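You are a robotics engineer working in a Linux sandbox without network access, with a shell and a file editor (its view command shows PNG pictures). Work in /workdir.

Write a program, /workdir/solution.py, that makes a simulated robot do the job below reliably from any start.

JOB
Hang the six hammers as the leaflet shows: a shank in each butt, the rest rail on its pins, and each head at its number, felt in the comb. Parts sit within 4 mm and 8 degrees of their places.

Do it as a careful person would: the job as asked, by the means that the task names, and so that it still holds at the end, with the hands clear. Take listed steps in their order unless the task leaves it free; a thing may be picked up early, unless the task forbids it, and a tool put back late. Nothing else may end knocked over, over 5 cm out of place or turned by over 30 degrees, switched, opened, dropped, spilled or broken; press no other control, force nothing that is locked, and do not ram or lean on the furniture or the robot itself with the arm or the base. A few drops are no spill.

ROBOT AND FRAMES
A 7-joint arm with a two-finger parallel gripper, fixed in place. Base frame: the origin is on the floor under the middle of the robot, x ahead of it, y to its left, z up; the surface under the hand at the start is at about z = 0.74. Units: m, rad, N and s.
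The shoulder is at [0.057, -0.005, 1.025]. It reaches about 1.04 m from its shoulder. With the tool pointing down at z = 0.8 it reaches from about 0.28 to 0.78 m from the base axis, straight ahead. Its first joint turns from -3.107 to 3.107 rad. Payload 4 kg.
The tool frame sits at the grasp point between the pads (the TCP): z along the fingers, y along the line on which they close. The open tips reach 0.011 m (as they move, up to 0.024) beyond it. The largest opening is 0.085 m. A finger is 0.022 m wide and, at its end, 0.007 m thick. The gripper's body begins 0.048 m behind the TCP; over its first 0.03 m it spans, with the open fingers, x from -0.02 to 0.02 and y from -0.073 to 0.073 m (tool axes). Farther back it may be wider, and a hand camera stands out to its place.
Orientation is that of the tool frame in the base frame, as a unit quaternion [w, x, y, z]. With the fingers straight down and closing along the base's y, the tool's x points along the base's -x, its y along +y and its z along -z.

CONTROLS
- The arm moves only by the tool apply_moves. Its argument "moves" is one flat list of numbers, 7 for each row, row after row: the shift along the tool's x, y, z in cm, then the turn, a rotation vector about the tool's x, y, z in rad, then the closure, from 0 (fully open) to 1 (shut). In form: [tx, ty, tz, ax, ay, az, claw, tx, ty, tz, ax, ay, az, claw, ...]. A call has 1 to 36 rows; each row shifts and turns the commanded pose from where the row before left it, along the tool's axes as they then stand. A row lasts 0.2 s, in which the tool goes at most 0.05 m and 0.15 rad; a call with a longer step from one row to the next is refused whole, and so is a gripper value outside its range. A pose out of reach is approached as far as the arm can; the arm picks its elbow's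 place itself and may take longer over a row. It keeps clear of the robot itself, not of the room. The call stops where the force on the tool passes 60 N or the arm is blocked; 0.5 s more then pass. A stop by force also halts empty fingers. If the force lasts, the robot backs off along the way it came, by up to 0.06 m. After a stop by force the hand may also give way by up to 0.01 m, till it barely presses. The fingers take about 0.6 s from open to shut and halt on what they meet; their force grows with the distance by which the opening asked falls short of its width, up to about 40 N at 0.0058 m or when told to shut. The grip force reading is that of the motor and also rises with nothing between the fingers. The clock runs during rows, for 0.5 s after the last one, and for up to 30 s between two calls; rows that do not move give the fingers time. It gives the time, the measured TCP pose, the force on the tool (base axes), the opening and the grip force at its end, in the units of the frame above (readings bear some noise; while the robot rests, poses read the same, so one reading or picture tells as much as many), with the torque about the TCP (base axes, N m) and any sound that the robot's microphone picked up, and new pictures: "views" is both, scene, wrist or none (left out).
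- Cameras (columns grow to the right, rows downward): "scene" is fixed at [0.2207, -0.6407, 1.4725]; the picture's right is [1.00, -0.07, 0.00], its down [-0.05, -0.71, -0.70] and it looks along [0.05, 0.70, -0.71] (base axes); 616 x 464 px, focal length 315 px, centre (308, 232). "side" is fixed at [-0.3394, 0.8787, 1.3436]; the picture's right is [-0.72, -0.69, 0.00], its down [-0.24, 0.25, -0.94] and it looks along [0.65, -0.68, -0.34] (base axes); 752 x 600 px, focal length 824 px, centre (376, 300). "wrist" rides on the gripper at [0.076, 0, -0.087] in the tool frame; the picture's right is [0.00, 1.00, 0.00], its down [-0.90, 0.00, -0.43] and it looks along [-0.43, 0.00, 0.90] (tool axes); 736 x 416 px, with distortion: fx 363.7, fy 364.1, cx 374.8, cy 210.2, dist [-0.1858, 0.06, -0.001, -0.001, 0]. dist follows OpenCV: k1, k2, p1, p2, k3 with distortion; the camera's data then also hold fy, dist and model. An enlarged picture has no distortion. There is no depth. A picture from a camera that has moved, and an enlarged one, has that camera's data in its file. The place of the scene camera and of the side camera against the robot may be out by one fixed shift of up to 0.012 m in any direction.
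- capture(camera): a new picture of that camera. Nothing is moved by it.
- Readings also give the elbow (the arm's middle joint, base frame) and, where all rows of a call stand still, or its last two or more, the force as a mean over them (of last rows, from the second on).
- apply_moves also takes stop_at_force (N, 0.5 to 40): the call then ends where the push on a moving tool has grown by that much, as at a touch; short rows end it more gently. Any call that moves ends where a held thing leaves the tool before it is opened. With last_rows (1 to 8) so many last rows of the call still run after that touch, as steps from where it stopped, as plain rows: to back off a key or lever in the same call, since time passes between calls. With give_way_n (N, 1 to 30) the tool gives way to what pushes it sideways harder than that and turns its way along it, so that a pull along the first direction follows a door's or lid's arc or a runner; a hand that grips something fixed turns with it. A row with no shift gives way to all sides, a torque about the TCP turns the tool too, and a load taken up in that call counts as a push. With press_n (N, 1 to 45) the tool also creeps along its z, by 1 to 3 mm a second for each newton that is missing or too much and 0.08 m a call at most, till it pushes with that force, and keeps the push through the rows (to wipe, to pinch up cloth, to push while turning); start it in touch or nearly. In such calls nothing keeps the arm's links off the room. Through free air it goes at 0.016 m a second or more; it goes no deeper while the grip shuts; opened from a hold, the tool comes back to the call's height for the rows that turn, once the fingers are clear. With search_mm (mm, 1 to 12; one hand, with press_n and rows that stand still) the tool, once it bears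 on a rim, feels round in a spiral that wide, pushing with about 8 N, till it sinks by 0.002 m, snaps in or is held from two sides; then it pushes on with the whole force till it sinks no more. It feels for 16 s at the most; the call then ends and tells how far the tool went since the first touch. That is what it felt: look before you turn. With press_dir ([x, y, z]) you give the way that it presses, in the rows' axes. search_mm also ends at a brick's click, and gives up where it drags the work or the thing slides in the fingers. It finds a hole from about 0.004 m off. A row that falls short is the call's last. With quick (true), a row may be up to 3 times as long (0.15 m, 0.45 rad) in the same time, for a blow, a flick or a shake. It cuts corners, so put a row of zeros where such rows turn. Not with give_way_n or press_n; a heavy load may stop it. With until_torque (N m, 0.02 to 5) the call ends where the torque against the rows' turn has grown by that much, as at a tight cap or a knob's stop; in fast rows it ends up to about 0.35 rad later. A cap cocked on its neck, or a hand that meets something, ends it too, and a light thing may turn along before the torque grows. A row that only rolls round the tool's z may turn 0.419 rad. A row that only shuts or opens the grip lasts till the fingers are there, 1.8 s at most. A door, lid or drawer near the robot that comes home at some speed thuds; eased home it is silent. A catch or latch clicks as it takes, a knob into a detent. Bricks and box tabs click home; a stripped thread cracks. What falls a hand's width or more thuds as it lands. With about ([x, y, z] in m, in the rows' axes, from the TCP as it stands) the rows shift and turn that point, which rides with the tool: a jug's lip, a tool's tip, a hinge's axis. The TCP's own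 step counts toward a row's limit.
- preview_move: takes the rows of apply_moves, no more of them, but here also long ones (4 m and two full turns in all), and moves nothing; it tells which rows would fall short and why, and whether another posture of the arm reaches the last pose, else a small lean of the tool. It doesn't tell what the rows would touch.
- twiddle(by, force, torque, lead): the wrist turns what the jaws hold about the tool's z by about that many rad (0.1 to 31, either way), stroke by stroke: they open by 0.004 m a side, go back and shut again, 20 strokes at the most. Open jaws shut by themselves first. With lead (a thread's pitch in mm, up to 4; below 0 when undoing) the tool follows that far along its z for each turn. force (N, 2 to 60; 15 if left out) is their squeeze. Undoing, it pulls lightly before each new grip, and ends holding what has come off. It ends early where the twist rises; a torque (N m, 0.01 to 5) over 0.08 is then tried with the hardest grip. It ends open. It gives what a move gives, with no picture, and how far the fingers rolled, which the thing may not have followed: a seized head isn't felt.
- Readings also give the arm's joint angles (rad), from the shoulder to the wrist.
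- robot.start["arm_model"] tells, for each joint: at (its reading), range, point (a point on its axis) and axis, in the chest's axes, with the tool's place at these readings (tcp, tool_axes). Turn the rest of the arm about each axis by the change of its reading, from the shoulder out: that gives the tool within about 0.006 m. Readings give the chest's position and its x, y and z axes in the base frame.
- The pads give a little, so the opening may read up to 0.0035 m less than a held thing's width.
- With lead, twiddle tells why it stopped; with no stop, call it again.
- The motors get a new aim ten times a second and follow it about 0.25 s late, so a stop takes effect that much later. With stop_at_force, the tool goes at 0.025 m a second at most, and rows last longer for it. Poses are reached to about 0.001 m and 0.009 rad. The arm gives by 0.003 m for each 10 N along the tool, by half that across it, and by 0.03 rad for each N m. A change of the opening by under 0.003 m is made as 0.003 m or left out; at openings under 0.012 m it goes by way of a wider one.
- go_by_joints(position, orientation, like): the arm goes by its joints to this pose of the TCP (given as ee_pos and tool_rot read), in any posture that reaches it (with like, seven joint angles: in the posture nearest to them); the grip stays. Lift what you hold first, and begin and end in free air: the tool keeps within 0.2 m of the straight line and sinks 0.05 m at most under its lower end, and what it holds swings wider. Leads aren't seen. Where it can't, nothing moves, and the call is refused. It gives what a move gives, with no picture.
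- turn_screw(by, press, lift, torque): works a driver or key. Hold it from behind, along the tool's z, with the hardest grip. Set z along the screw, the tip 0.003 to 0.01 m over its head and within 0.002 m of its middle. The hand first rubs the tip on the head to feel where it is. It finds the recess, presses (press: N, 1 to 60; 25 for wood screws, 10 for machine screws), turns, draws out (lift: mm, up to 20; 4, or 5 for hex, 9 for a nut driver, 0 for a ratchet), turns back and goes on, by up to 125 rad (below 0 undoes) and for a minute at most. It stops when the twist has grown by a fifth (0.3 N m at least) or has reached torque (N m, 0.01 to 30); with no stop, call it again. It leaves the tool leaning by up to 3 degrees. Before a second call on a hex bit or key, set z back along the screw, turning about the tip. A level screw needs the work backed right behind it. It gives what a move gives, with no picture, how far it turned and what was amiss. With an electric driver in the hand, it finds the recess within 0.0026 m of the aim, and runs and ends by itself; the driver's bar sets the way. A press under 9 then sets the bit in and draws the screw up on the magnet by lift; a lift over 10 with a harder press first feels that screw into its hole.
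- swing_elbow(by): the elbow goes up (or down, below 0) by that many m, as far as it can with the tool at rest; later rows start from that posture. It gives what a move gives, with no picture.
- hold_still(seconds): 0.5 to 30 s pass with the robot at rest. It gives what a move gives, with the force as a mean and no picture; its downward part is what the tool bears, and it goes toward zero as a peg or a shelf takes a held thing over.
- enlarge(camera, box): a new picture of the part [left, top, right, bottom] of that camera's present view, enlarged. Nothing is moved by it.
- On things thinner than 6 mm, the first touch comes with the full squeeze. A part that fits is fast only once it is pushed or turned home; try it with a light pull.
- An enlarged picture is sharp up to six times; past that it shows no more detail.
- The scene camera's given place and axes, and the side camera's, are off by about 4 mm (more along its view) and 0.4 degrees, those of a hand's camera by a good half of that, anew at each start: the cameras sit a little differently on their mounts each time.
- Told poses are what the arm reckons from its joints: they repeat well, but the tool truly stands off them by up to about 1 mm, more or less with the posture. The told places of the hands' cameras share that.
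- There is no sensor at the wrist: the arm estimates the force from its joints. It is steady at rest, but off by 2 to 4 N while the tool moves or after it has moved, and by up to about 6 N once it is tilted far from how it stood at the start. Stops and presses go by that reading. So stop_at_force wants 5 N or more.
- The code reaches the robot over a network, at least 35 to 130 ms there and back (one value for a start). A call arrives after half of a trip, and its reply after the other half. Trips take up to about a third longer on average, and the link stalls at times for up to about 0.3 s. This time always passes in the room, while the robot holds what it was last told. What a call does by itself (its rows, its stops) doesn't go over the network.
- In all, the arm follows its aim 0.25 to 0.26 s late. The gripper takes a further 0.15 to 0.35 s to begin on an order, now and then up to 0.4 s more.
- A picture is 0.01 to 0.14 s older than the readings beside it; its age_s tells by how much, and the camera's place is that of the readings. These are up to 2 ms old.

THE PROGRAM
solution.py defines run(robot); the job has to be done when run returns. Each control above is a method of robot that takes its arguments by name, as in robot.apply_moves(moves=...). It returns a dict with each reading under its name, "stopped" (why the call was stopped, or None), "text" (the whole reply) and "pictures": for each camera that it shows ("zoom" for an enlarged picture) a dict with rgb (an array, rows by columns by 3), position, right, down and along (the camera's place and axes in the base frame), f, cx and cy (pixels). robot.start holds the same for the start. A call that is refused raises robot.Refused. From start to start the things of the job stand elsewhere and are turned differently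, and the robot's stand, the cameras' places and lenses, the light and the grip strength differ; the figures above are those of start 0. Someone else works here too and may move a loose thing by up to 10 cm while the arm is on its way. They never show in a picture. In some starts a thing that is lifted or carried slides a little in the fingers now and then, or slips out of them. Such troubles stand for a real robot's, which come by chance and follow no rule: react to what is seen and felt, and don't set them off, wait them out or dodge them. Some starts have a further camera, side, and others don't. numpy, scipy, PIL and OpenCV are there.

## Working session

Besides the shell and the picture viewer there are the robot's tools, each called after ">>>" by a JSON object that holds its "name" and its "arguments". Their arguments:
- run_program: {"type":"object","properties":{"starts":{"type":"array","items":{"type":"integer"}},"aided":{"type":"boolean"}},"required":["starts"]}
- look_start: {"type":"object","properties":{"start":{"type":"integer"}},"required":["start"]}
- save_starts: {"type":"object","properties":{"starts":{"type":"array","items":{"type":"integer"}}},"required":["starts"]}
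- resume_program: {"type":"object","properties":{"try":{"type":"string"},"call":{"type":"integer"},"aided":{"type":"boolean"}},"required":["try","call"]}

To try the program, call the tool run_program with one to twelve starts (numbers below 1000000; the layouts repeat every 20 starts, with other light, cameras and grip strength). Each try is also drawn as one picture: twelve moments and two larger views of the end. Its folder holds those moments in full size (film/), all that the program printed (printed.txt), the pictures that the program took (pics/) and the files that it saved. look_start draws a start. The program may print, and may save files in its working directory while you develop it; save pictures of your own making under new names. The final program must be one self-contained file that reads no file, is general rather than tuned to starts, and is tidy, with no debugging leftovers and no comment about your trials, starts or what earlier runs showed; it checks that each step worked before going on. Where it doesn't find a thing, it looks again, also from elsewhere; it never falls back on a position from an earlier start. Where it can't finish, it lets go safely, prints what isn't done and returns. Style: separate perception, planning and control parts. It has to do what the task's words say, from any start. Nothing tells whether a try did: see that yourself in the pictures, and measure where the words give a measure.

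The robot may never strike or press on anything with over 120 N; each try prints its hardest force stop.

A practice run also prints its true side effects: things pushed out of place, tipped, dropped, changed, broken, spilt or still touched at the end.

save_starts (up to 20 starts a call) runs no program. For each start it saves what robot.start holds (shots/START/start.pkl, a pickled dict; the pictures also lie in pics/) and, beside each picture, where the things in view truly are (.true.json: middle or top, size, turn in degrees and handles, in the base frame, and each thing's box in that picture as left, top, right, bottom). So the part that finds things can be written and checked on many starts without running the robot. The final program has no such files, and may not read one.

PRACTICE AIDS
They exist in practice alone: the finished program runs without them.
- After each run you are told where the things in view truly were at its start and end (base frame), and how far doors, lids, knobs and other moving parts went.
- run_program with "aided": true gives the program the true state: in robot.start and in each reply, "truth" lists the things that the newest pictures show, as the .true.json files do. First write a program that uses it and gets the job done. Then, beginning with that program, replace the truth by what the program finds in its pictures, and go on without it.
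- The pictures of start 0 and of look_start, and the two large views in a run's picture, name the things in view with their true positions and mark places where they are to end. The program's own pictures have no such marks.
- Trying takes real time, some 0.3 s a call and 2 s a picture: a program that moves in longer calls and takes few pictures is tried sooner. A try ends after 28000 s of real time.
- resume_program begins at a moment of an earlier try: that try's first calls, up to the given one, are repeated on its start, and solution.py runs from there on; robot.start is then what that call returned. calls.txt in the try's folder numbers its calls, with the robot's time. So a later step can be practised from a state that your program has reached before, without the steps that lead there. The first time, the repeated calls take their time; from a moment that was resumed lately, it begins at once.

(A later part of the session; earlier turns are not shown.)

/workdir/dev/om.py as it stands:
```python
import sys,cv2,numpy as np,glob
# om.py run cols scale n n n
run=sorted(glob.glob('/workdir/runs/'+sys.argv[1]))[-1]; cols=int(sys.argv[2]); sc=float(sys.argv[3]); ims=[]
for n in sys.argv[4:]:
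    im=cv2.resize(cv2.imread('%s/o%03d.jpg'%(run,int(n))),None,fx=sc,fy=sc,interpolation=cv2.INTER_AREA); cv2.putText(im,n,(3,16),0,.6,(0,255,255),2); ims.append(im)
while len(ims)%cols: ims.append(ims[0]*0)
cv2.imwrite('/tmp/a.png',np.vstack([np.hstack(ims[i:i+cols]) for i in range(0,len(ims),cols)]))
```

```bash
cd /workdir; for s in 0 6 7; do echo "--- $s"; awk '/== hang/{printf "\n%s %s:",$2,$3} /TRUE-est/{ $1=""; sub(/est tilt/,"/"); sub(/tilt/,""); gsub(/ +/," "); printf "%s;",$0} /stopped in/{printf " STOP"}' runs/012_start$s/log.txt | cut -c1-210; echo; done
```

```text
--- 0

hang_shank 0: [-1.1 0.9 -0.9] 1 / 0.5; [-0.9 1.4 -0.4] 0 / 0.1; [-1.1 1.2 -1.6] 0 / 0.1; [-1.2 1. -0.8] 0 / 0.3; STOP
hang_shank 1: [-0.6 1.1 -1. ] 0 / 0.2; [-0.2 1.2 -0.7] 0 / 0.2; [-0.8 0.9 -1. ] 0 / 0.0;
hang_shank 2: [-0.6 0.9 -1.4] 0 / 0.2; [-0.6 1.4 -0.5] 0 / 0.3; [-0.8 0.9 -1.4] 0 / 0.4;
hang_shank 3: [-0.4 0.8 -0.7] 0 / 0.1; [-0.4 1.3 -0.4] 0 / 0.1; [-0.3 1.1 -0.4] 0 / 0.1;
hang_shank 4: [-0.3 0.8 -1. ] 1 / 0.6; [-0. 1. -1.2] 0 / 0.3; [-0.9 1.6 -1.2] 1 / 0.4; [ 0.1 1.4 -1.7] 0 / 0.0;
hang_shank 5: [-0.4 1.1 -1.4] 0 / 0.3; [-0.6 1.3 -1. ] 0 / 0.3; [-0.2 1. -1. ] 1 / 0.5; [-0.2 1.1 -1.8] 0 / 0.4;
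hang_rail : [-1.1 -0.8 -2.1] 0 / 0.0; [-0.6 0.3 -2.7] 0 / 0.4; [-1.1 0.3 -2.1] 0 / 0.6; [-1.5 0.2 -3.3] 1 / 0.6; [-0.8 0.7 -3.2] 1 / 0.3; [-1.1 0.3 -4. ] 1 / 0.1;
hang_head 0: [-0.5 -0.3 -1.3] 1 / 0.2; [-0.1 -0.1 -1. ] 1 / 0.1; [-0.8 0.3 -1.6] 1 / 0.3;
hang_head 1: [-0.8 -0.1 -0.8] 1 / 0.2; [-0.4 -0. -0.4] 1 / 0.3; [-0.7 0. -1.5] 1 / 0.2;
hang_head 2: [-0.7 -0.7 -1.8] 1 / 0.3; [-0.1 -0.9 -0.9] 1 / 0.2; [-0.3 -0.9 -2.4] 2 / 0.2;
hang_head 3: [-0.5 0.6 -1.4] 1 / 0.2; [-0.3 0.5 -0.8] 1 / 0.2; [-0.3 -0.1 -1.8] 1 / 0.2;
hang_head 4: [-0.6 0.1 -0.7] 1 / 0.5; [-0.6 0. -0.9] 0 / 0.2; [-0.9 -0. -0.6] 0 / 0.3;
hang_head 5: [-0.4 -0.2 -1.2] 1 / 0.3; [-0.7 -0.3 -1.4] 1 / 0.4; [-0.5 -0.3 -1.1] 1 / 0.1;

--- 6

hang_shank 0: [-0.1 -0. -1.4] 4 / 4.3; [ 0.1 -0. -1.8] 0 / 0.1; [-0.2 -0.3 -1.6] 0 / 0.4;
hang_shank 1: [-0.5 -0.2 -1.2] 5 / 4.8; [-0.4 -0.3 -1.9] 0 / 0.3; [-0.2 0.5 -1.5] 0 / 0.4;
hang_shank 2: [-0.2 -0. -1.8] 4 / 3.8; [-0.3 -0.2 -1.9] 0 / 0.2; [-0.4 -0.1 -1.4] 0 / 0.2;
hang_shank 3: [-0.6 -0.4 -2. ] 3 / 3.7; [-0.3 -0.6 -2.2] 0 / 0.3; [ 0.1 -0.4 -1.3] 0 / 0.0;
hang_shank 4: [-0.3 -0. -1.8] 6 / 6.3; [-0.2 0.4 -1.9] 0 / 0.4; [-0.1 -0.1 -1.6] 0 / 0.4; [-0.3 -0.3 -1.6] 0 / 0.4;
hang_shank 5: [ 0.1 -0.1 -1.1] 5 / 4.8; [-0.5 0.5 -1.9] 0 / 0.2; [ 0.1 0.1 -1. ] 0 / 0.1; [-0.4 0.1 -1.4] 0 / 0.1;
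hang_rail :
hang_head 0: [ 0.3 -0. -2.1] 1 / 0.3; [ 0.4 -0.3 -1.6] 0 / 0.5; [-0.2 -0.6 -1.7] 0 / 0.5;
hang_head 1: [ 0.3 -0.5 -2.9] 3 / 0.2; [-0.4 -1. -2.7] 3 / 0.3; [ 0.3 -1.3 -2. ] 2 / 0.4;
hang_head 2: [ 0.3 -0.8 -1.6] 1 / 0.5; [-0.5 -0.4 -1.9] 1 / 0.3; [-0.4 -1.1 -2.7] 1 / 0.3;
hang_head 3: [-0.2 -0.9 -1.8] 1 / 0.2; [ 0.4 -0.2 -1.7] 1 / 0.1; [ 0.2 -0.3 -2.5] 0 / 0.1;
hang_head 4: [ 0. -0.4 -1.4] 1 / 0.1; [-0.5 -0.5 -1.3] 0 / 0.1; [ 0.2 -0.8 -2.7] 0 / 0.4;
hang_head 5: [-0.4 -0.6 -1.3] 1 / 0.1; [-0.1 -0.8 -1.5] 1 / 0.3; [ 0.8 -1.2 -1.5] 1 / 0.1;

--- 7

hang_shank 0: [ 0.9 0.1 -0.5] 5 / 4.6; [ 0.2 -0. -0.8] 0 / 0.1; [ 0.3 0.5 -1.1] 0 / 0.2;
hang_shank 1: [ 0.6 0.2 -0.2] 5 / 5.3; [ 0.3 0.4 -0.4] 0 / 0.2; [ 0.9 -0.8 -0.4] 0 / 0.4;
hang_shank 2: [ 0.4 -0.1 -1.1] 5 / 5.3; [ 0.4 0.1 -1.1] 0 / 0.5; [ 0.8 0. -0.5] 0 / 0.5;
hang_shank 3: [ 0.6 -0.7 -0.7] 4 / 4.1; [ 0.6 -0. -0.4] 0 / 0.3; [ 0.7 -0.5 -0.4] 0 / 0.2;
hang_shank 4: [ 0.2 -0.7 -0.7] 4 / 4.4; [ 0.4 -0.5 -0.1] 0 / 0.4; [ 0.1 -0.2 -0.9] 0 / 0.3; [ 0.8 -0.5 -0.3] 0 / 0.4;
hang_shank 5: [ 0.5 0.4 -0.4] 4 / 4.3; [ 0.6 0.3 -0.8] 0 / 0.3; [ 0.4 -0.1 -0.4] 0 / 0.3; [ 0.5 -0.2 -0.6] 0 / 0.3;
hang_rail : [ 0.7 -0.7 -0.7] 7 / 7.0; [ 0.6 0.2 -1.4] 6 / 6.2; [ 1.3 0.2 -0.8] 6 / 6.3; [ 1.1 -0.3 -1.4] 6 / 6.2; [ 0.7 -0. -2.1] 6 / 6.2;
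hang_head 0: [ 0.4 -1.3 -0.2] 1 / 1.1; [ 1.3 -0.9 -0.9] 1 / 0.2; [ 0.3 -1.2 -1.2] 1 / 0.4;
hang_head 1: [ 0.4 -0.8 -2.9] 8 / 0.4; [ 0.3 -0.3 -3.8] 8 / 0.3; [ 0.7 1.6 -10. ] 13 / 7.9; [ 0.7 1. -9.6] 13 / 7.8; [ 0.7 1.3 -9.9] 13 / 7.7; [ 0.8 1. -10.1] 13 / 8.1; [ 0.3 2.4 -9.1] 11 / 8.1; [ 0.4 2.1 -9.8]
hang_head 2: [ 0.8 -1.3 -2.8] 4 / 1.0; [ 1. -1.2 -2.8] 4 / 0.6; [ 0.9 0.6 -2.7] 1 / 0.6;
hang_head 3: [ 1. -0.2 -1. ] 1 / 1.0; [ 0.5 -0.4 -1.3] 1 / 0.2; [ 0.3 -0.7 -0.8] 0 / 0.6;
hang_head 4: [ 0.3 -0.8 -1.1] 1 / 1.5; [ 0.8 -1.4 -0.5] 1 / 0.2; [ 1. -0.5 -1.6] 1 / 0.1;
hang_head 5: [ 0.5 -0.2 -0.3] 1 / 1.5; [ 0.3 -0.4 -1.7] 0 / 0.2; [ 1.1 -1.5 -0.9] 1 / 0.4;
```

```bash
cd /workdir; sed -n '/hang_head 1/,/PIC 70/p' runs/012_start7/log.txt | cut -c1-140 | grep -v "fit jig"; sed -n '/hang_rail/,/read_heads/p' runs/012_start7/log.txt | cut -c1-140 | grep -v "fit jig" | tail -32
```

```text
== hang_head 1
  mv 2   [783.2 152.8 958. ] F [0.7 0.3 0.3] op 17.5 S713 q7 2.76   
  mv 36   [612.5  -5.1 966.2] F [ 1.6  1.2 -0.5] op 17.5 S547 q7 -1.52   
  mv 15   [562.9 -49.7 826.5] F [-0.6  0.6  0.7] op 17.5 S456 q7 -2.43   
PIC 49 f=527 t=290 call 176
   fit d rack q=0.79 [-0.4 -0.1  0.3] [-0.1 -0.1  0.1]
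   fit head 2 q=0.79 [ 0.1 -0.2  0.1] [ 0.5 -0.6 -0. ]
== seize head 2  10.4
  mv 2   [563.1 -49.1 827.1] F [0.5 1.  0.8] op 17.5 S453 q7 -2.44   
  mv 9 g [562.1 -49.3 788.8] F [1.6 0.5 0. ] op 17.5 S443 q7 -2.40   
  mv 2 g [562.7 -48.4 789.1] F [1.1 1.  1.1] op 17.5 S444 q7 -2.40   
  mv 2 g [562.1 -49.3 789.1] F [0.3 1.1 0.9] op 17.5 S443 q7 -2.40   
  mv 2   [562.2 -49.3 789.1] F [0.2 0.7 1.1] op 10.3 S443 q7 -2.40   
  mv 6 g [562.3 -49.2 811.4] F [-0.4  0.3 -0.1] op 10.3 S447 q7 -2.43 held@jig [ 117.  -229.9   63.1] [ 0.4 -0.8  6.4]  
  mv 36   [717.9  69.4 965.4] F [ 0.7 -0.3 -1. ] op 10.3 S643 q7 1.03 held@jig [  0.  -69.1 216.9] [ -0.2  21.6 -99.8]  
  mv 15   [783.6 119.7 965.5] F [ 0.8 -0.2  0.5] op 10.3 S710 q7 2.81 held@jig [-47.   -4.2 216.3] [0.2 0.  0.2]  
   TRUE-est [ 0.4 -0.8 -2.9] tilt 8 est tilt 0.4
PIC 50 f=363 t=310 call 185
  mv 2   [784.1 119.6 958.4] F [0.5 0.5 0.6] op 10.3 S708 q7 2.80 held@jig [-47.1  -3.6 209.6] [ 0.1 -0.1  0. ]  
   TRUE-est [ 0.3 -0.3 -3.8] tilt 8 est tilt 0.3
PIC 51 f=361 t=312 call 187
   fit head 2 q=0.45 [-0.1  0.1  0.3] [ 0.2 -0.5  0.7]
   fit head 2 q=0.56 [ 0.2 -3.5  0.1] [13.  -0.2  0.3]
   fit shank  q=0.73 [-0.  0.  0.] [-0.3 -0.1  0. ]
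  mv 6 g [785.4 120.7 950.3] F [ 1.2 -0.1  1.1] op 10.3 S734 q7 2.97 held@jig [-48.   -6.5 201.7] [ 8.  -0.   0.4]  
  mv 5 g [784.  120.6 948.8] F [ 2.4 -0.3  0.9] op 10.3 S735 q7 2.98 held@jig [-48.   -8.  200.2] [7.5 0.1 0.4]  
  mv 4 g [786.8 119.9 938.1] F [-0.2  0.6  0.9] op 10.3 S734 q7 2.97 held@jig [-47.2  -5.2 189.5] [7.5 0.2 0.4]  
  mv 2 g [788.2 120.4 935.4] F [1.  0.1 1. ] op 10.3 S735 q7 2.97 held@jig [-47.6  -3.8 186.8] [7.5 0.1 0.2]  
  mv 2 g [789.2 121.  935.3] F [0.1 0.4 2. ] op 10.3 S734 q7 2.98 held@jig [-48.2  -2.8 186.7] [7.7 0.1 0.2]  
  mv 2 g [789.4 121.  935.3] F [-0.7  0.6  3.6] op 10.3 S735 q7 2.98 held@jig [-48.2  -2.6 186.7] [7.7 0.1 0.2]  
   TRUE-est [  0.7   1.6 -10. ] tilt 13 est tilt 7.9
PIC 52 f=363 t=319 call 194
   fit head 2 q=0.46 [-0.  -0.4 -0.3] [-0.1 -0.3  0.3]
   fit head 2 q=0.45 [-0.  -0.  -0.8] [ 0.3 -0.3  0.3]
  mv 2 g [789.4 120.9 935.3] F [-0.5  0.4  5.3] op 10.3 S735 q7 2.98 held@jig [-48.2  -3.4 186.1] [ 7.7 -0.3  0.8]  
   TRUE-est [ 0.7  1.  -9.6] tilt 13 est tilt 7.8
PIC 53 f=365 t=320 call 196
   fit head 2 q=0.47 [-0. -0. -0.] [-0.1 -0.1  0.1]
   fit head 2 q=0.46 [-0.  -0.1  0.1] [-0.4 -0.1  0.1]
  mv 2 g [788.7 120.9 935.3] F [1.4 0.5 5.7] op 10.3 S735 q7 2.97 held@jig [-48.2  -4.1 186.1] [ 7.3 -0.4  0.8]  
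  mv 2 g [788.6 120.9 935.2] F [-0.6  0.   6.9] op 10.3 S735 q7 2.97 held@jig [-48.2  -4.2 186. ] [ 7.3 -0.4  0.8]  
  mv 2 g [788.6 120.9 934.7] F [-1.8  0.4  7.2] op 10.3 S734 q7 2.97 held@jig [-48.2  -4.2 185.5] [ 7.3 -0.4  0.8]  
  mv 2 g [788.8 120.9 934.7] F [-3.2  0.7  7.5] op 10.3 S735 q7 2.98 held@jig [-48.2  -4.  185.5] [ 7.3 -0.4  0.8]  
  mv 2 g [789.1 120.8 934.7] F [-2.5  0.7  7.5] op 10.3 S734 q7 2.98 held@jig [-48.1  -3.7 185.5] [ 7.4 -0.4  0.8]  
   TRUE-est [ 0.7  1.3 -9.9] tilt 13 est tilt 7.7
PIC 54 f=367 t=325 call 202
   fit head 2 q=0.47 [ 0.  -0.   0.1] [ 0.4 -0.1  0. ]
   fit head 2 q=0.51 [ 0.1  1.1 -1.4] [ 1.9 -0.2  0.1]
  mv 2 g [789.4 120.9 934.7] F [-1.9  0.7  7.2] op 10.3 S735 q7 2.98 held@jig [-48.2  -3.4 185.7] [ 7.9 -0.5  0.8]  
   TRUE-est [  0.8   1.  -10.1] tilt 13 est tilt 8.1
PIC 55 f=365 t=326 call 204
   fit head 2 q=0.51 [0. 0. 0.] [ 0.3 -0.2  0. ]
   fit head 2 q=0.51 [ 0.1  0.7 -0.8] [ 1.2 -0.2  0.1]
  mv 3 g [788.7 120.7 933.4] F [2.  1.2 6.4] op 10.3 S735 q7 2.98 held@jig [-47.8  -4.2 184.4] [ 8.  -0.5  0.6]  
  mv 2 g [788.7 120.7 933.4] F [1.7 0.8 6.7] op 10.3 S735 q7 2.98 held@jig [-47.8  -4.2 184.4] [ 8.  -0.6  0.6]  
  mv 2 g [788.7 120.7 933.4] F [1.6 0.7 6.7] op 10.3 S735 q7 2.98 held@jig [-47.8  -4.2 184.4] [ 8.  -0.6  0.5]  
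  mv 2 g [789.2 120.5 933.4] F [0.1 0.5 4.7] op 10.3 S735 q7 2.98 held@jig [-47.7  -3.7 184.4] [ 8.  -0.2  0.5]  
   TRUE-est [ 0.3  2.4 -9.1] tilt 11 est tilt 8.1
PIC 56 f=366 t=330 call 209
   fit head 2 q=0.53 [-0.  -0.1  0.3] [ 0.9 -0.3  0.2]
   fit head 2 q=0.54 [ 0.   0.9 -1. ] [ 2.8 -0.4  0.3]
  mv 3 g [789.5 120.5 933.3] F [0.6 0.6 4.6] op 10.3 S735 q7 2.98 held@jig [-47.7  -3.3 184.7] [ 8.9 -0.6  0.7]  
   TRUE-est [ 0.4  2.1 -9.8] tilt 11 est tilt 9.1
PIC 57 f=363 t=331 call 211
   fit head 2 q=0.53 [-0.  -0.1  0.1] [ 0.4 -0.1 -0. ]
   fit head 2 q=0.55 [ 0.1  1.5 -2.1] [ 2.3 -0.3  0.2]
  mv 3 g [788.8 120.6 933.1] F [2.4 0.1 4.7] op 10.3 S734 q7 2.96 held@jig [-47.9  -4.3 184.7] [ 9.3 -0.8  0.7]  
  mv 2 g [788.7 120.5 933.2] F [ 1.5 -0.2  4.7] op 10.3 S734 q7 2.96 held@jig [-47.8  -4.4 184.8] [ 9.3 -0.8  0.7]  
  mv 2 g [788.9 120.5 933.2] F [-0.1  0.1  4.7] op 10.3 S734 q7 2.97 held@jig [-47.8  -4.2 184.8] [ 9.3 -0.7  0.7]  
  mv 2 g [789.1 120.4 933.2] F [0.4 0.1 4.7] op 10.3 S735 q7 2.97 held@jig [-47.7  -4.  184.7] [ 9.3 -0.7  0.7]  
  mv 2 g [789.2 120.4 933.1] F [0.6 0.2 4.5] op 10.3 S735 q7 2.97 held@jig [-47.7  -3.9 184.6] [ 9.3 -0.7  0.7]  
  mv 8 g [790.7 120.6 931.3] F [-0.2  1.3 14.5] op 10.3 S732 q7 2.94 held@jig [-47.9  -2.3 182.8] [ 9.9 -0.6  0.5]  
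  mv 3   [790.4 120.4 931.3] F [ 1.9  1.6 13.8] op 10.3 S734 q7 2.97 held@jig [-47.7  -2.6 182.8] [ 9.5 -0.7  0.6]  
   TRUE-est [ 1.2  2.3 -9.2] tilt 9 est tilt 9.7
PIC 58 f=362 t=340 call 219
   fit head 2 q=0.48 [ 0.  -0.2 -0.3] [-0.5 -0.5  0.3]
   fit head 2 q=0.56 [ 0.   0.9 -0.7] [ 3.3 -0.5  0.2]
   fit shank  q=0.85 [-0. -0.  0.] [-0.   0.1 -0. ]
  mv 3 g [789.9 120.3 931.3] F [ 1.9  2.  13.9] op 10.3 S734 q7 2.96 held@jig [-47.5  -2.2 182.3] [12.7 -1.1  0.6]  
  mv 3 g [789.  120.2 931.2] F [ 3.2  1.8 13.8] op 10.3 S734 q7 2.97 held@jig [-47.4  -3.2 182.2] [12.4 -0.9  0.5]  
  mv 2 g [788.5 120.4 931.5] F [ 2.5  1.1 12.4] op 10.3 S735 q7 2.97 held@jig [-47.6  -3.7 182.5] [12.3 -0.9  0.5]  
  mv 2 g [787.8 120.4 931.5] F [ 1.9  1.7 11.5] op 10.3 S734 q7 2.97 held@jig [-47.6  -4.4 182.5] [12.2 -0.9  0.6]  
  mv 2 g [787.8 120.5 931.6] F [0.6 0.8 9.5] op 10.3 S735 q7 2.98 held@jig [-47.7  -4.4 182.6] [12.2 -1.   0.5]  
  mv 2 g [787.7 120.6 931.6] F [0.9 0.6 8.5] op 10.3 S735 q7 2.99 held@jig [-47.8  -4.5 182.6] [12.2 -1.   0.5]  
   TRUE-est [  1.3   0.7 -10.1] tilt 9 est tilt 12.4
PIC 59 f=369 t=346 call 226
   fit head 2 q=0.57 [ 0.1 -0.1  0.1] [ 0.2 -0.2 -0.1]
   fit head 2 q=0.57 [ 0.  -0.5  0.7] [-0.1 -0.1 -0.1]
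  mv 3 g [787.6 120.6 931.6] F [0.7 0.6 8.7] op 10.3 S734 q7 2.99 held@jig [-47.5  -4.6 182.5] [12.4 -1.2  0.4]  
  mv 2 g [787.6 120.5 931.6] F [0.3 1.1 7.7] op 10.3 S734 q7 2.99 held@jig [-47.4  -4.6 182.5] [12.4 -1.2  0.6]  
  mv 2 g [787.4 120.4 931.7] F [0.7 1.1 6.5] op 10.3 S735 q7 2.99 held@jig [-47.3  -4.8 182.6] [12.3 -1.   0.7]  
  mv 2 g [787.4 120.8 931.7] F [0.5 0.2 4.7] op 10.3 S734 q7 2.98 held@jig [-47.7  -4.8 182.6] [12.4 -1.2  0.6]  
  mv 2 g [787.4 120.8 931.7] F [0.5 0.3 4.7] op 10.3 S734 q7 2.98 held@jig [-47.7  -4.8 182.6] [12.4 -1.2  0.6]  
   TRUE-est [  0.4   1.  -10.5] tilt 9 est tilt 12.7
PIC 60 f=369 t=352 call 232
   fit head 2 q=0.53 [ 0. -0.  0.] [ 0.1  0.1 -0.2]
   fit head 2 q=0.54 [ 0.  -0.2  0.3] [-0.2  0.1 -0.1]
  mv 3 g [787.3 120.4 931.7] F [1.1 1.8 4.9] op 10.3 S735 q7 2.99 held@jig [-47.4  -4.9 182.6] [12.3 -1.   0.5]  
  mv 2 g [786.9 120.2 931.8] F [1.3 1.6 3.8] op 10.3 S735 q7 2.99 held@jig [-47.3  -5.3 182.7] [12.2 -1.   0.5]  
  mv 2 g [787.3 120.1 931.8] F [1.3 0.6 3.2] op 10.3 S735 q7 2.99 held@jig [-47.1  -4.9 182.7] [12.2 -1.   0.6]  
  mv 2 g [787.3 120.1 931.8] F [1.4 0.6 3.3] op 10.3 S735 q7 2.99 held@jig [-47.1  -4.9 182.7] [12.3 -1.   0.6]  
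  mv 2 g [788.  120.5 931.8] F [1.3 1.1 2.9] op 10.3 S735 q7 2.99 held@jig [-47.5  -4.2 182.7] [12.4 -1.   0.5]  
   TRUE-est [  0.1   0.4 -10.5] tilt 9 est tilt 12.7
PIC 61 f=368 t=357 call 238
   fit head 2 q=0.55 [ 0.1 -0.   0. ] [0.  0.3 0. ]
   fit head 2 q=0.56 [ 0.1  0.2 -0.3] [0.3 0.3 0. ]
  mv 3 g [787.9 120.6 932. ] F [0.4 1.5 1.9] op 10.3 S735 q7 2.99 held@jig [-47.8  -4.6 183. ] [12.4 -0.7  0.5]  
  mv 2 g [788.5 120.1 932. ] F [0.4 1.  1.4] op 10.3 S735 q7 2.99 held@jig [-47.2  -4.  183. ] [12.5 -0.7  0.7]  
  mv 2 g [789.3 120.2 933.6] F [ 1.  -0.9  0.4] op 10.3 S735 q7 2.99 held@jig [-47.3  -3.1 184.6] [12.6 -0.7  0.5]  
   TRUE-est [  0.8   0.1 -10.4] tilt 9 est tilt 12.9
PIC 62 f=365 t=361 call 242
   fit head 2 q=0.52 [-0.1  0.1 -0. ] [0.1 0.1 0. ]
   fit head 2 q=0.53 [ 0.   1.4 -2. ] [ 1.9 -0.   0.1]
  mv 3 g [789.2 120.2 933.5] F [ 1.  -1.   0.4] op 10.3 S735 q7 2.99 held@jig [-47.5  -3.1 184.5] [12.8 -0.6  0.5]  
   TRUE-est [  0.9   0.1 -10.3] tilt 9 est tilt 13.0
PIC 63 f=364 t=362 call 244
   fit head 2 q=0.48 [0. 0. 0.] [ 0.1  0.2 -0. ]
   fit head 2 q=0.50 [ 0.1  1.2 -1.8] [1.8 0.1 0.2]
  mv 3 g [788.1 120.  933.3] F [1.  0.4 0.1] op 10.3 S735 q7 2.98 held@jig [-47.3  -4.2 184.4] [12.8 -0.3  0.7]  
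  mv 2 g [788.6 121.  933.3] F [0.1 0.1 0.8] op 10.3 S735 q7 2.98 held@jig [-48.3  -3.6 184.4] [12.9 -0.3  0.5]  
  mv 2 g [788.8 120.  933.6] F [-0.3  0.2  0.6] op 10.3 S735 q7 2.98 held@jig [-47.3  -3.5 184.7] [12.8 -0.2  0.6]  
   TRUE-est [  0.8   0.5 -10.5] tilt 9 est tilt 13.0
PIC 64 f=365 t=365 call 248
   fit head 2 q=0.52 [-0.1 -0.  -0.1] [-0.2  0.1 -0. ]
   fit head 2 q=0.53 [ 0.1  1.7 -2.7] [ 2.1 -0.1  0.2]
  mv 3 g [788.8 120.1 933.6] F [-0.2  0.   0.8] op 10.3 S735 q7 2.98 held@jig [-47.4  -3.4 184.5] [12.7 -0.3  0.6]  
  mv 8 g [789.3 120.1 931.4] F [ 1.3  1.9 11.3] op 10.3 S731 q7 2.94 held@jig [-47.5  -2.8 182.3] [13.4 -0.1  0.5]  
  mv 3   [788.8 120.  931.4] F [ 0.2  1.9 11. ] op 10.3 S734 q7 2.97 held@jig [-47.4  -3.4 182.3] [12.7  0.2  0.5]  
   TRUE-est [  1.    0.6 -10.1] tilt 9 est tilt 12.8
PIC 65 f=366 t=370 call 252
   fit head 2 q=0.54 [ 0.1  0.1 -0. ] [-0.   0.   0.1]
   fit head 2 q=0.56 [ 0.2  0.8 -1.1] [ 1.  -0.   0.1]
   fit shank  q=0.83 [-0. -0.  0.] [ 0.  -0.1  0. ]
  mv 3 g [788.3 120.3 931.6] F [ 0.3  0.4 10.3] op 10.3 S735 q7 2.98 held@jig [-47.4  -3.8 182.6] [12.6 -0.2  0.5]  
  mv 3 g [787.9 120.3 931.6] F [ 0.3  0.1 10. ] op 10.3 S735 q7 2.98 held@jig [-47.4  -4.2 182.6] [12.6 -0.2  0.5]  
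  mv 2 g [787.6 120.2 931.6] F [0.5 1.1 9.3] op 10.3 S734 q7 2.98 held@jig [-47.3  -4.5 182.6] [12.6 -0.3  0.5]  
  mv 2 g [787.5 120.2 931.7] F [-0.5  0.6  6.7] op 10.3 S735 q7 2.99 held@jig [-47.3  -4.6 182.7] [12.5 -0.1  0.5]  
  mv 2 g [787.6 120.3 931.7] F [-0.5  1.7  5.5] op 10.3 S735 q7 2.98 held@jig [-47.4  -4.5 182.7] [12.5 -0.1  0.4]  
  mv 2 g [787.6 120.4 931.7] F [-0.5  1.7  5.6] op 10.3 S735 q7 2.98 held@jig [-47.5  -4.5 182.7] [12.5 -0.1  0.4]  
   TRUE-est [  1.1   0.7 -10.3] tilt 9 est tilt 12.6
PIC 66 f=369 t=377 call 259
   fit head 2 q=0.54 [-0.  -0.1 -0. ] [ 0.1 -0.1  0.2]
   fit head 2 q=0.54 [ 0.   0.4 -0.7] [ 0.8 -0.1  0.2]
  mv 3 g [787.2 120.5 931.7] F [0.8 1.1 6.4] op 10.3 S734 q7 2.97 held@jig [-47.7  -4.9 182.5] [12.5 -0.1  0.6]  
  mv 2 g [787.1 120.5 931.8] F [0.7 1.4 5.5] op 10.3 S734 q7 2.98 held@jig [-47.7  -5.  182.6] [12.5 -0.1  0.6]  
  mv 2 g [787.1 120.9 931.8] F [0.9 1.1 3.6] op 10.3 S735 q7 2.98 held@jig [-48.1  -5.  182.6] [12.4 -0.1  0.6]  
  mv 2 g [787.1 120.9 931.8] F [0.7 1.2 3.6] op 10.3 S735 q7 2.98 held@jig [-48.1  -5.  182.6] [12.4 -0.1  0.6]  
  mv 2 g [787.2 120.5 931.8] F [0.2 1.8 3. ] op 10.3 S734 q7 2.98 held@jig [-47.7  -4.9 182.6] [12.5 -0.1  0.6]  
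   TRUE-est [  0.3   0.1 -10.3] tilt 9 est tilt 12.7
PIC 67 f=370 t=382 call 265
   fit head 2 q=0.53 [ 0.  -0.   0.1] [ 0.1 -0.1 -0.1]
   fit head 2 q=0.55 [ 0.  -0.4  0.7] [-0.3 -0.1 -0.2]
  mv 3 g [787.2 120.5 931.8] F [0.2 2.  2.9] op 10.3 S734 q7 2.98 held@jig [-47.8  -5.  182.6] [12.6 -0.2  0.4]  
  mv 2 g [787.5 120.9 931.8] F [0.2 0.1 2.3] op 10.3 S735 q7 2.98 held@jig [-48.2  -4.7 182.6] [12.6 -0.3  0.4]  
  mv 2 g [787.5 121.  931.9] F [-0.1 -1.1  1.5] op 10.3 S735 q7 2.98 held@jig [-48.3  -4.7 182.7] [12.6 -0.4  0.3]  
  mv 2 g [788.6 120.8 933.1] F [0.4 1.6 0. ] op 10.3 S735 q7 2.98 held@jig [-48.1  -3.6 183.9] [12.8  0.   0.4]  
   TRUE-est [  0.6   0.8 -10. ] tilt 9 est tilt 13.1
PIC 68 f=366 t=387 call 270
   fit head 2 q=0.50 [-0.1  0.  -0.1] [-0.1  0.2 -0.3]
   fit head 2 q=0.52 [-0.   0.6 -1. ] [ 0.7  0.2 -0.2]
  mv 3 g [788.6 120.8 933.2] F [ 0.6  1.5 -0.5] op 10.3 S734 q7 2.98 held@jig [-48.1  -3.3 184.2] [12.9  0.4  0.1]  
   TRUE-est [  0.6   0.7 -10. ] tilt 9 est tilt 13.1
PIC 69 f=365 t=388 call 272
   fit head 2 q=0.50 [ 0.   0.1 -0.1] [-0.1  0.1  0.1]
   fit head 2 q=0.54 [ 0.1  1.7 -2.5] [2.  0.  0.2]
  mv 3 g [787.3 121.  933.2] F [1.4 0.  0.2] op 10.3 S735 q7 2.98 held@jig [-48.4  -4.7 184.1] [12.4  0.5  0.2]  
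  mv 2 g [787.5 120.7 933. ] F [ 1.2 -0.2  0.5] op 10.3 S735 q7 2.98 held@jig [-48.1  -4.5 183.9] [12.4  0.5  0.2]  
  mv 2 g [788.4 121.  933.2] F [0.3 1.  1. ] op 10.3 S735 q7 2.99 held@jig [-48.3  -3.5 184.1] [12.6  0.4  0.2]  
   TRUE-est [ 0.8  0.9 -9.9] tilt 9 est tilt 12.9
PIC 70 f=366 t=391 call 276
  mv 11   [498.7 -56.7 984.3] F [ 0.4 -0.3 -1.2] op 19.8 S495 q7 -1.15 held@jig [  19.4 -292.4  225.5] [ 6.3 -0.1 -0.6]  
  mv 9   [763.9 -29.2 968.7] F [1.4 1.1 0.6] op 19.8 S717 q7 -1.39 held@jig [ -1.5 -27.7 209.3] [6.8 0.1 0.1]  
   TRUE-est [ 0.7 -0.7 -0.7] tilt 7 est tilt 7.0
PIC 37 f=363 t=226 call 139
   fit t rail q=0.59 [-0.3  0.2  0.2] [-0.1  0.1  0.1]
   fit t rail q=0.59 [-0.3  0.2  0.4] [-0.3  0.5  0.2]
  mv 13 g [764.2 -30.5 911.4] F [-0.4 -0.7  1.2] op 19.8 S704 q7 -1.36 held@jig [ -0.1 -26.9 151.4] [ 6.1 -0.1  0.1]  
   TRUE-est [ 0.6  0.2 -1.4] tilt 6 est tilt 6.2
PIC 38 f=363 t=230 call 141
   fit t rail q=0.66 [0.1 0.  0.1] [0.  0.1 0.1]
   fit t rail q=0.68 [ 0.4 -0.   0.7] [-0.1  1.   0.1]
  mv 3 g [770.3 -30.7 908.1] F [ 0.2  0.2 -0.6] op 19.8 S708 q7 -1.36 held@jig [  0.2 -20.8 148.5] [6.1 0.  0.2]  
   TRUE-est [ 1.3  0.2 -0.8] tilt 6 est tilt 6.3
PIC 39 f=363 t=232 call 143
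   fit t rail q=0.64 [ 0.2 -0.   0.2] [-0.1  0.1  0. ]
   fit t rail q=0.65 [ 0.4 -0.   0.7] [-0.1  0.9  0.1]
  mv 2 g [770.  -29.7 908.6] F [1.5 1.2 0.3] op 19.8 S708 q7 -1.37 held@jig [ -0.6 -20.3 149.5] [ 6.  -0.  -0.2]  
   TRUE-est [ 1.1 -0.3 -1.4] tilt 6 est tilt 6.2
PIC 40 f=363 t=233 call 145
   fit t rail q=0.65 [0.1 0.  0.2] [-0.   0.1  0. ]
   fit t rail q=0.64 [ 0.2 -0.   0.4] [-0.1  0.8  0. ]
  mv 10 g [770.  -30.  893.7] F [0.6 1.1 2.9] op 19.8 S704 q7 -1.36 held@jig [  0.1 -21.1 134.9] [6.2 0.3 0.1]  
   TRUE-est [ 0.7 -0.  -2.1] tilt 6 est tilt 6.2
PIC 41 f=363 t=236 call 147
   fit t rail q=0.69 [ 0.1 -0.   0.1] [-0.1  0.1  0. ]
   fit t rail q=0.70 [ 0.1 -0.1  0.4] [-0.3  0.8  0. ]
== let_go jig 27 30
  mv 2   [769.8 -30.1 893.3] F [-0.5  1.   1.8] op 27.4 S704 q7 -1.36   
  mv 8 g [769.9 -29.9 923. ] F [ 0.5  0.6 -0.9] op 27.4 S712 q7 -1.38   
PIC 42 f=363 t=240 call 150
   fit t rail q=0.74 [0.1 0.3 4. ] [0.1 1.3 0.1]
== read_heads
```

```bash
cd /workdir; python dev/om.py 012_start7 2 1 38 42 46 47 49 51
```

```text
(no output)
```

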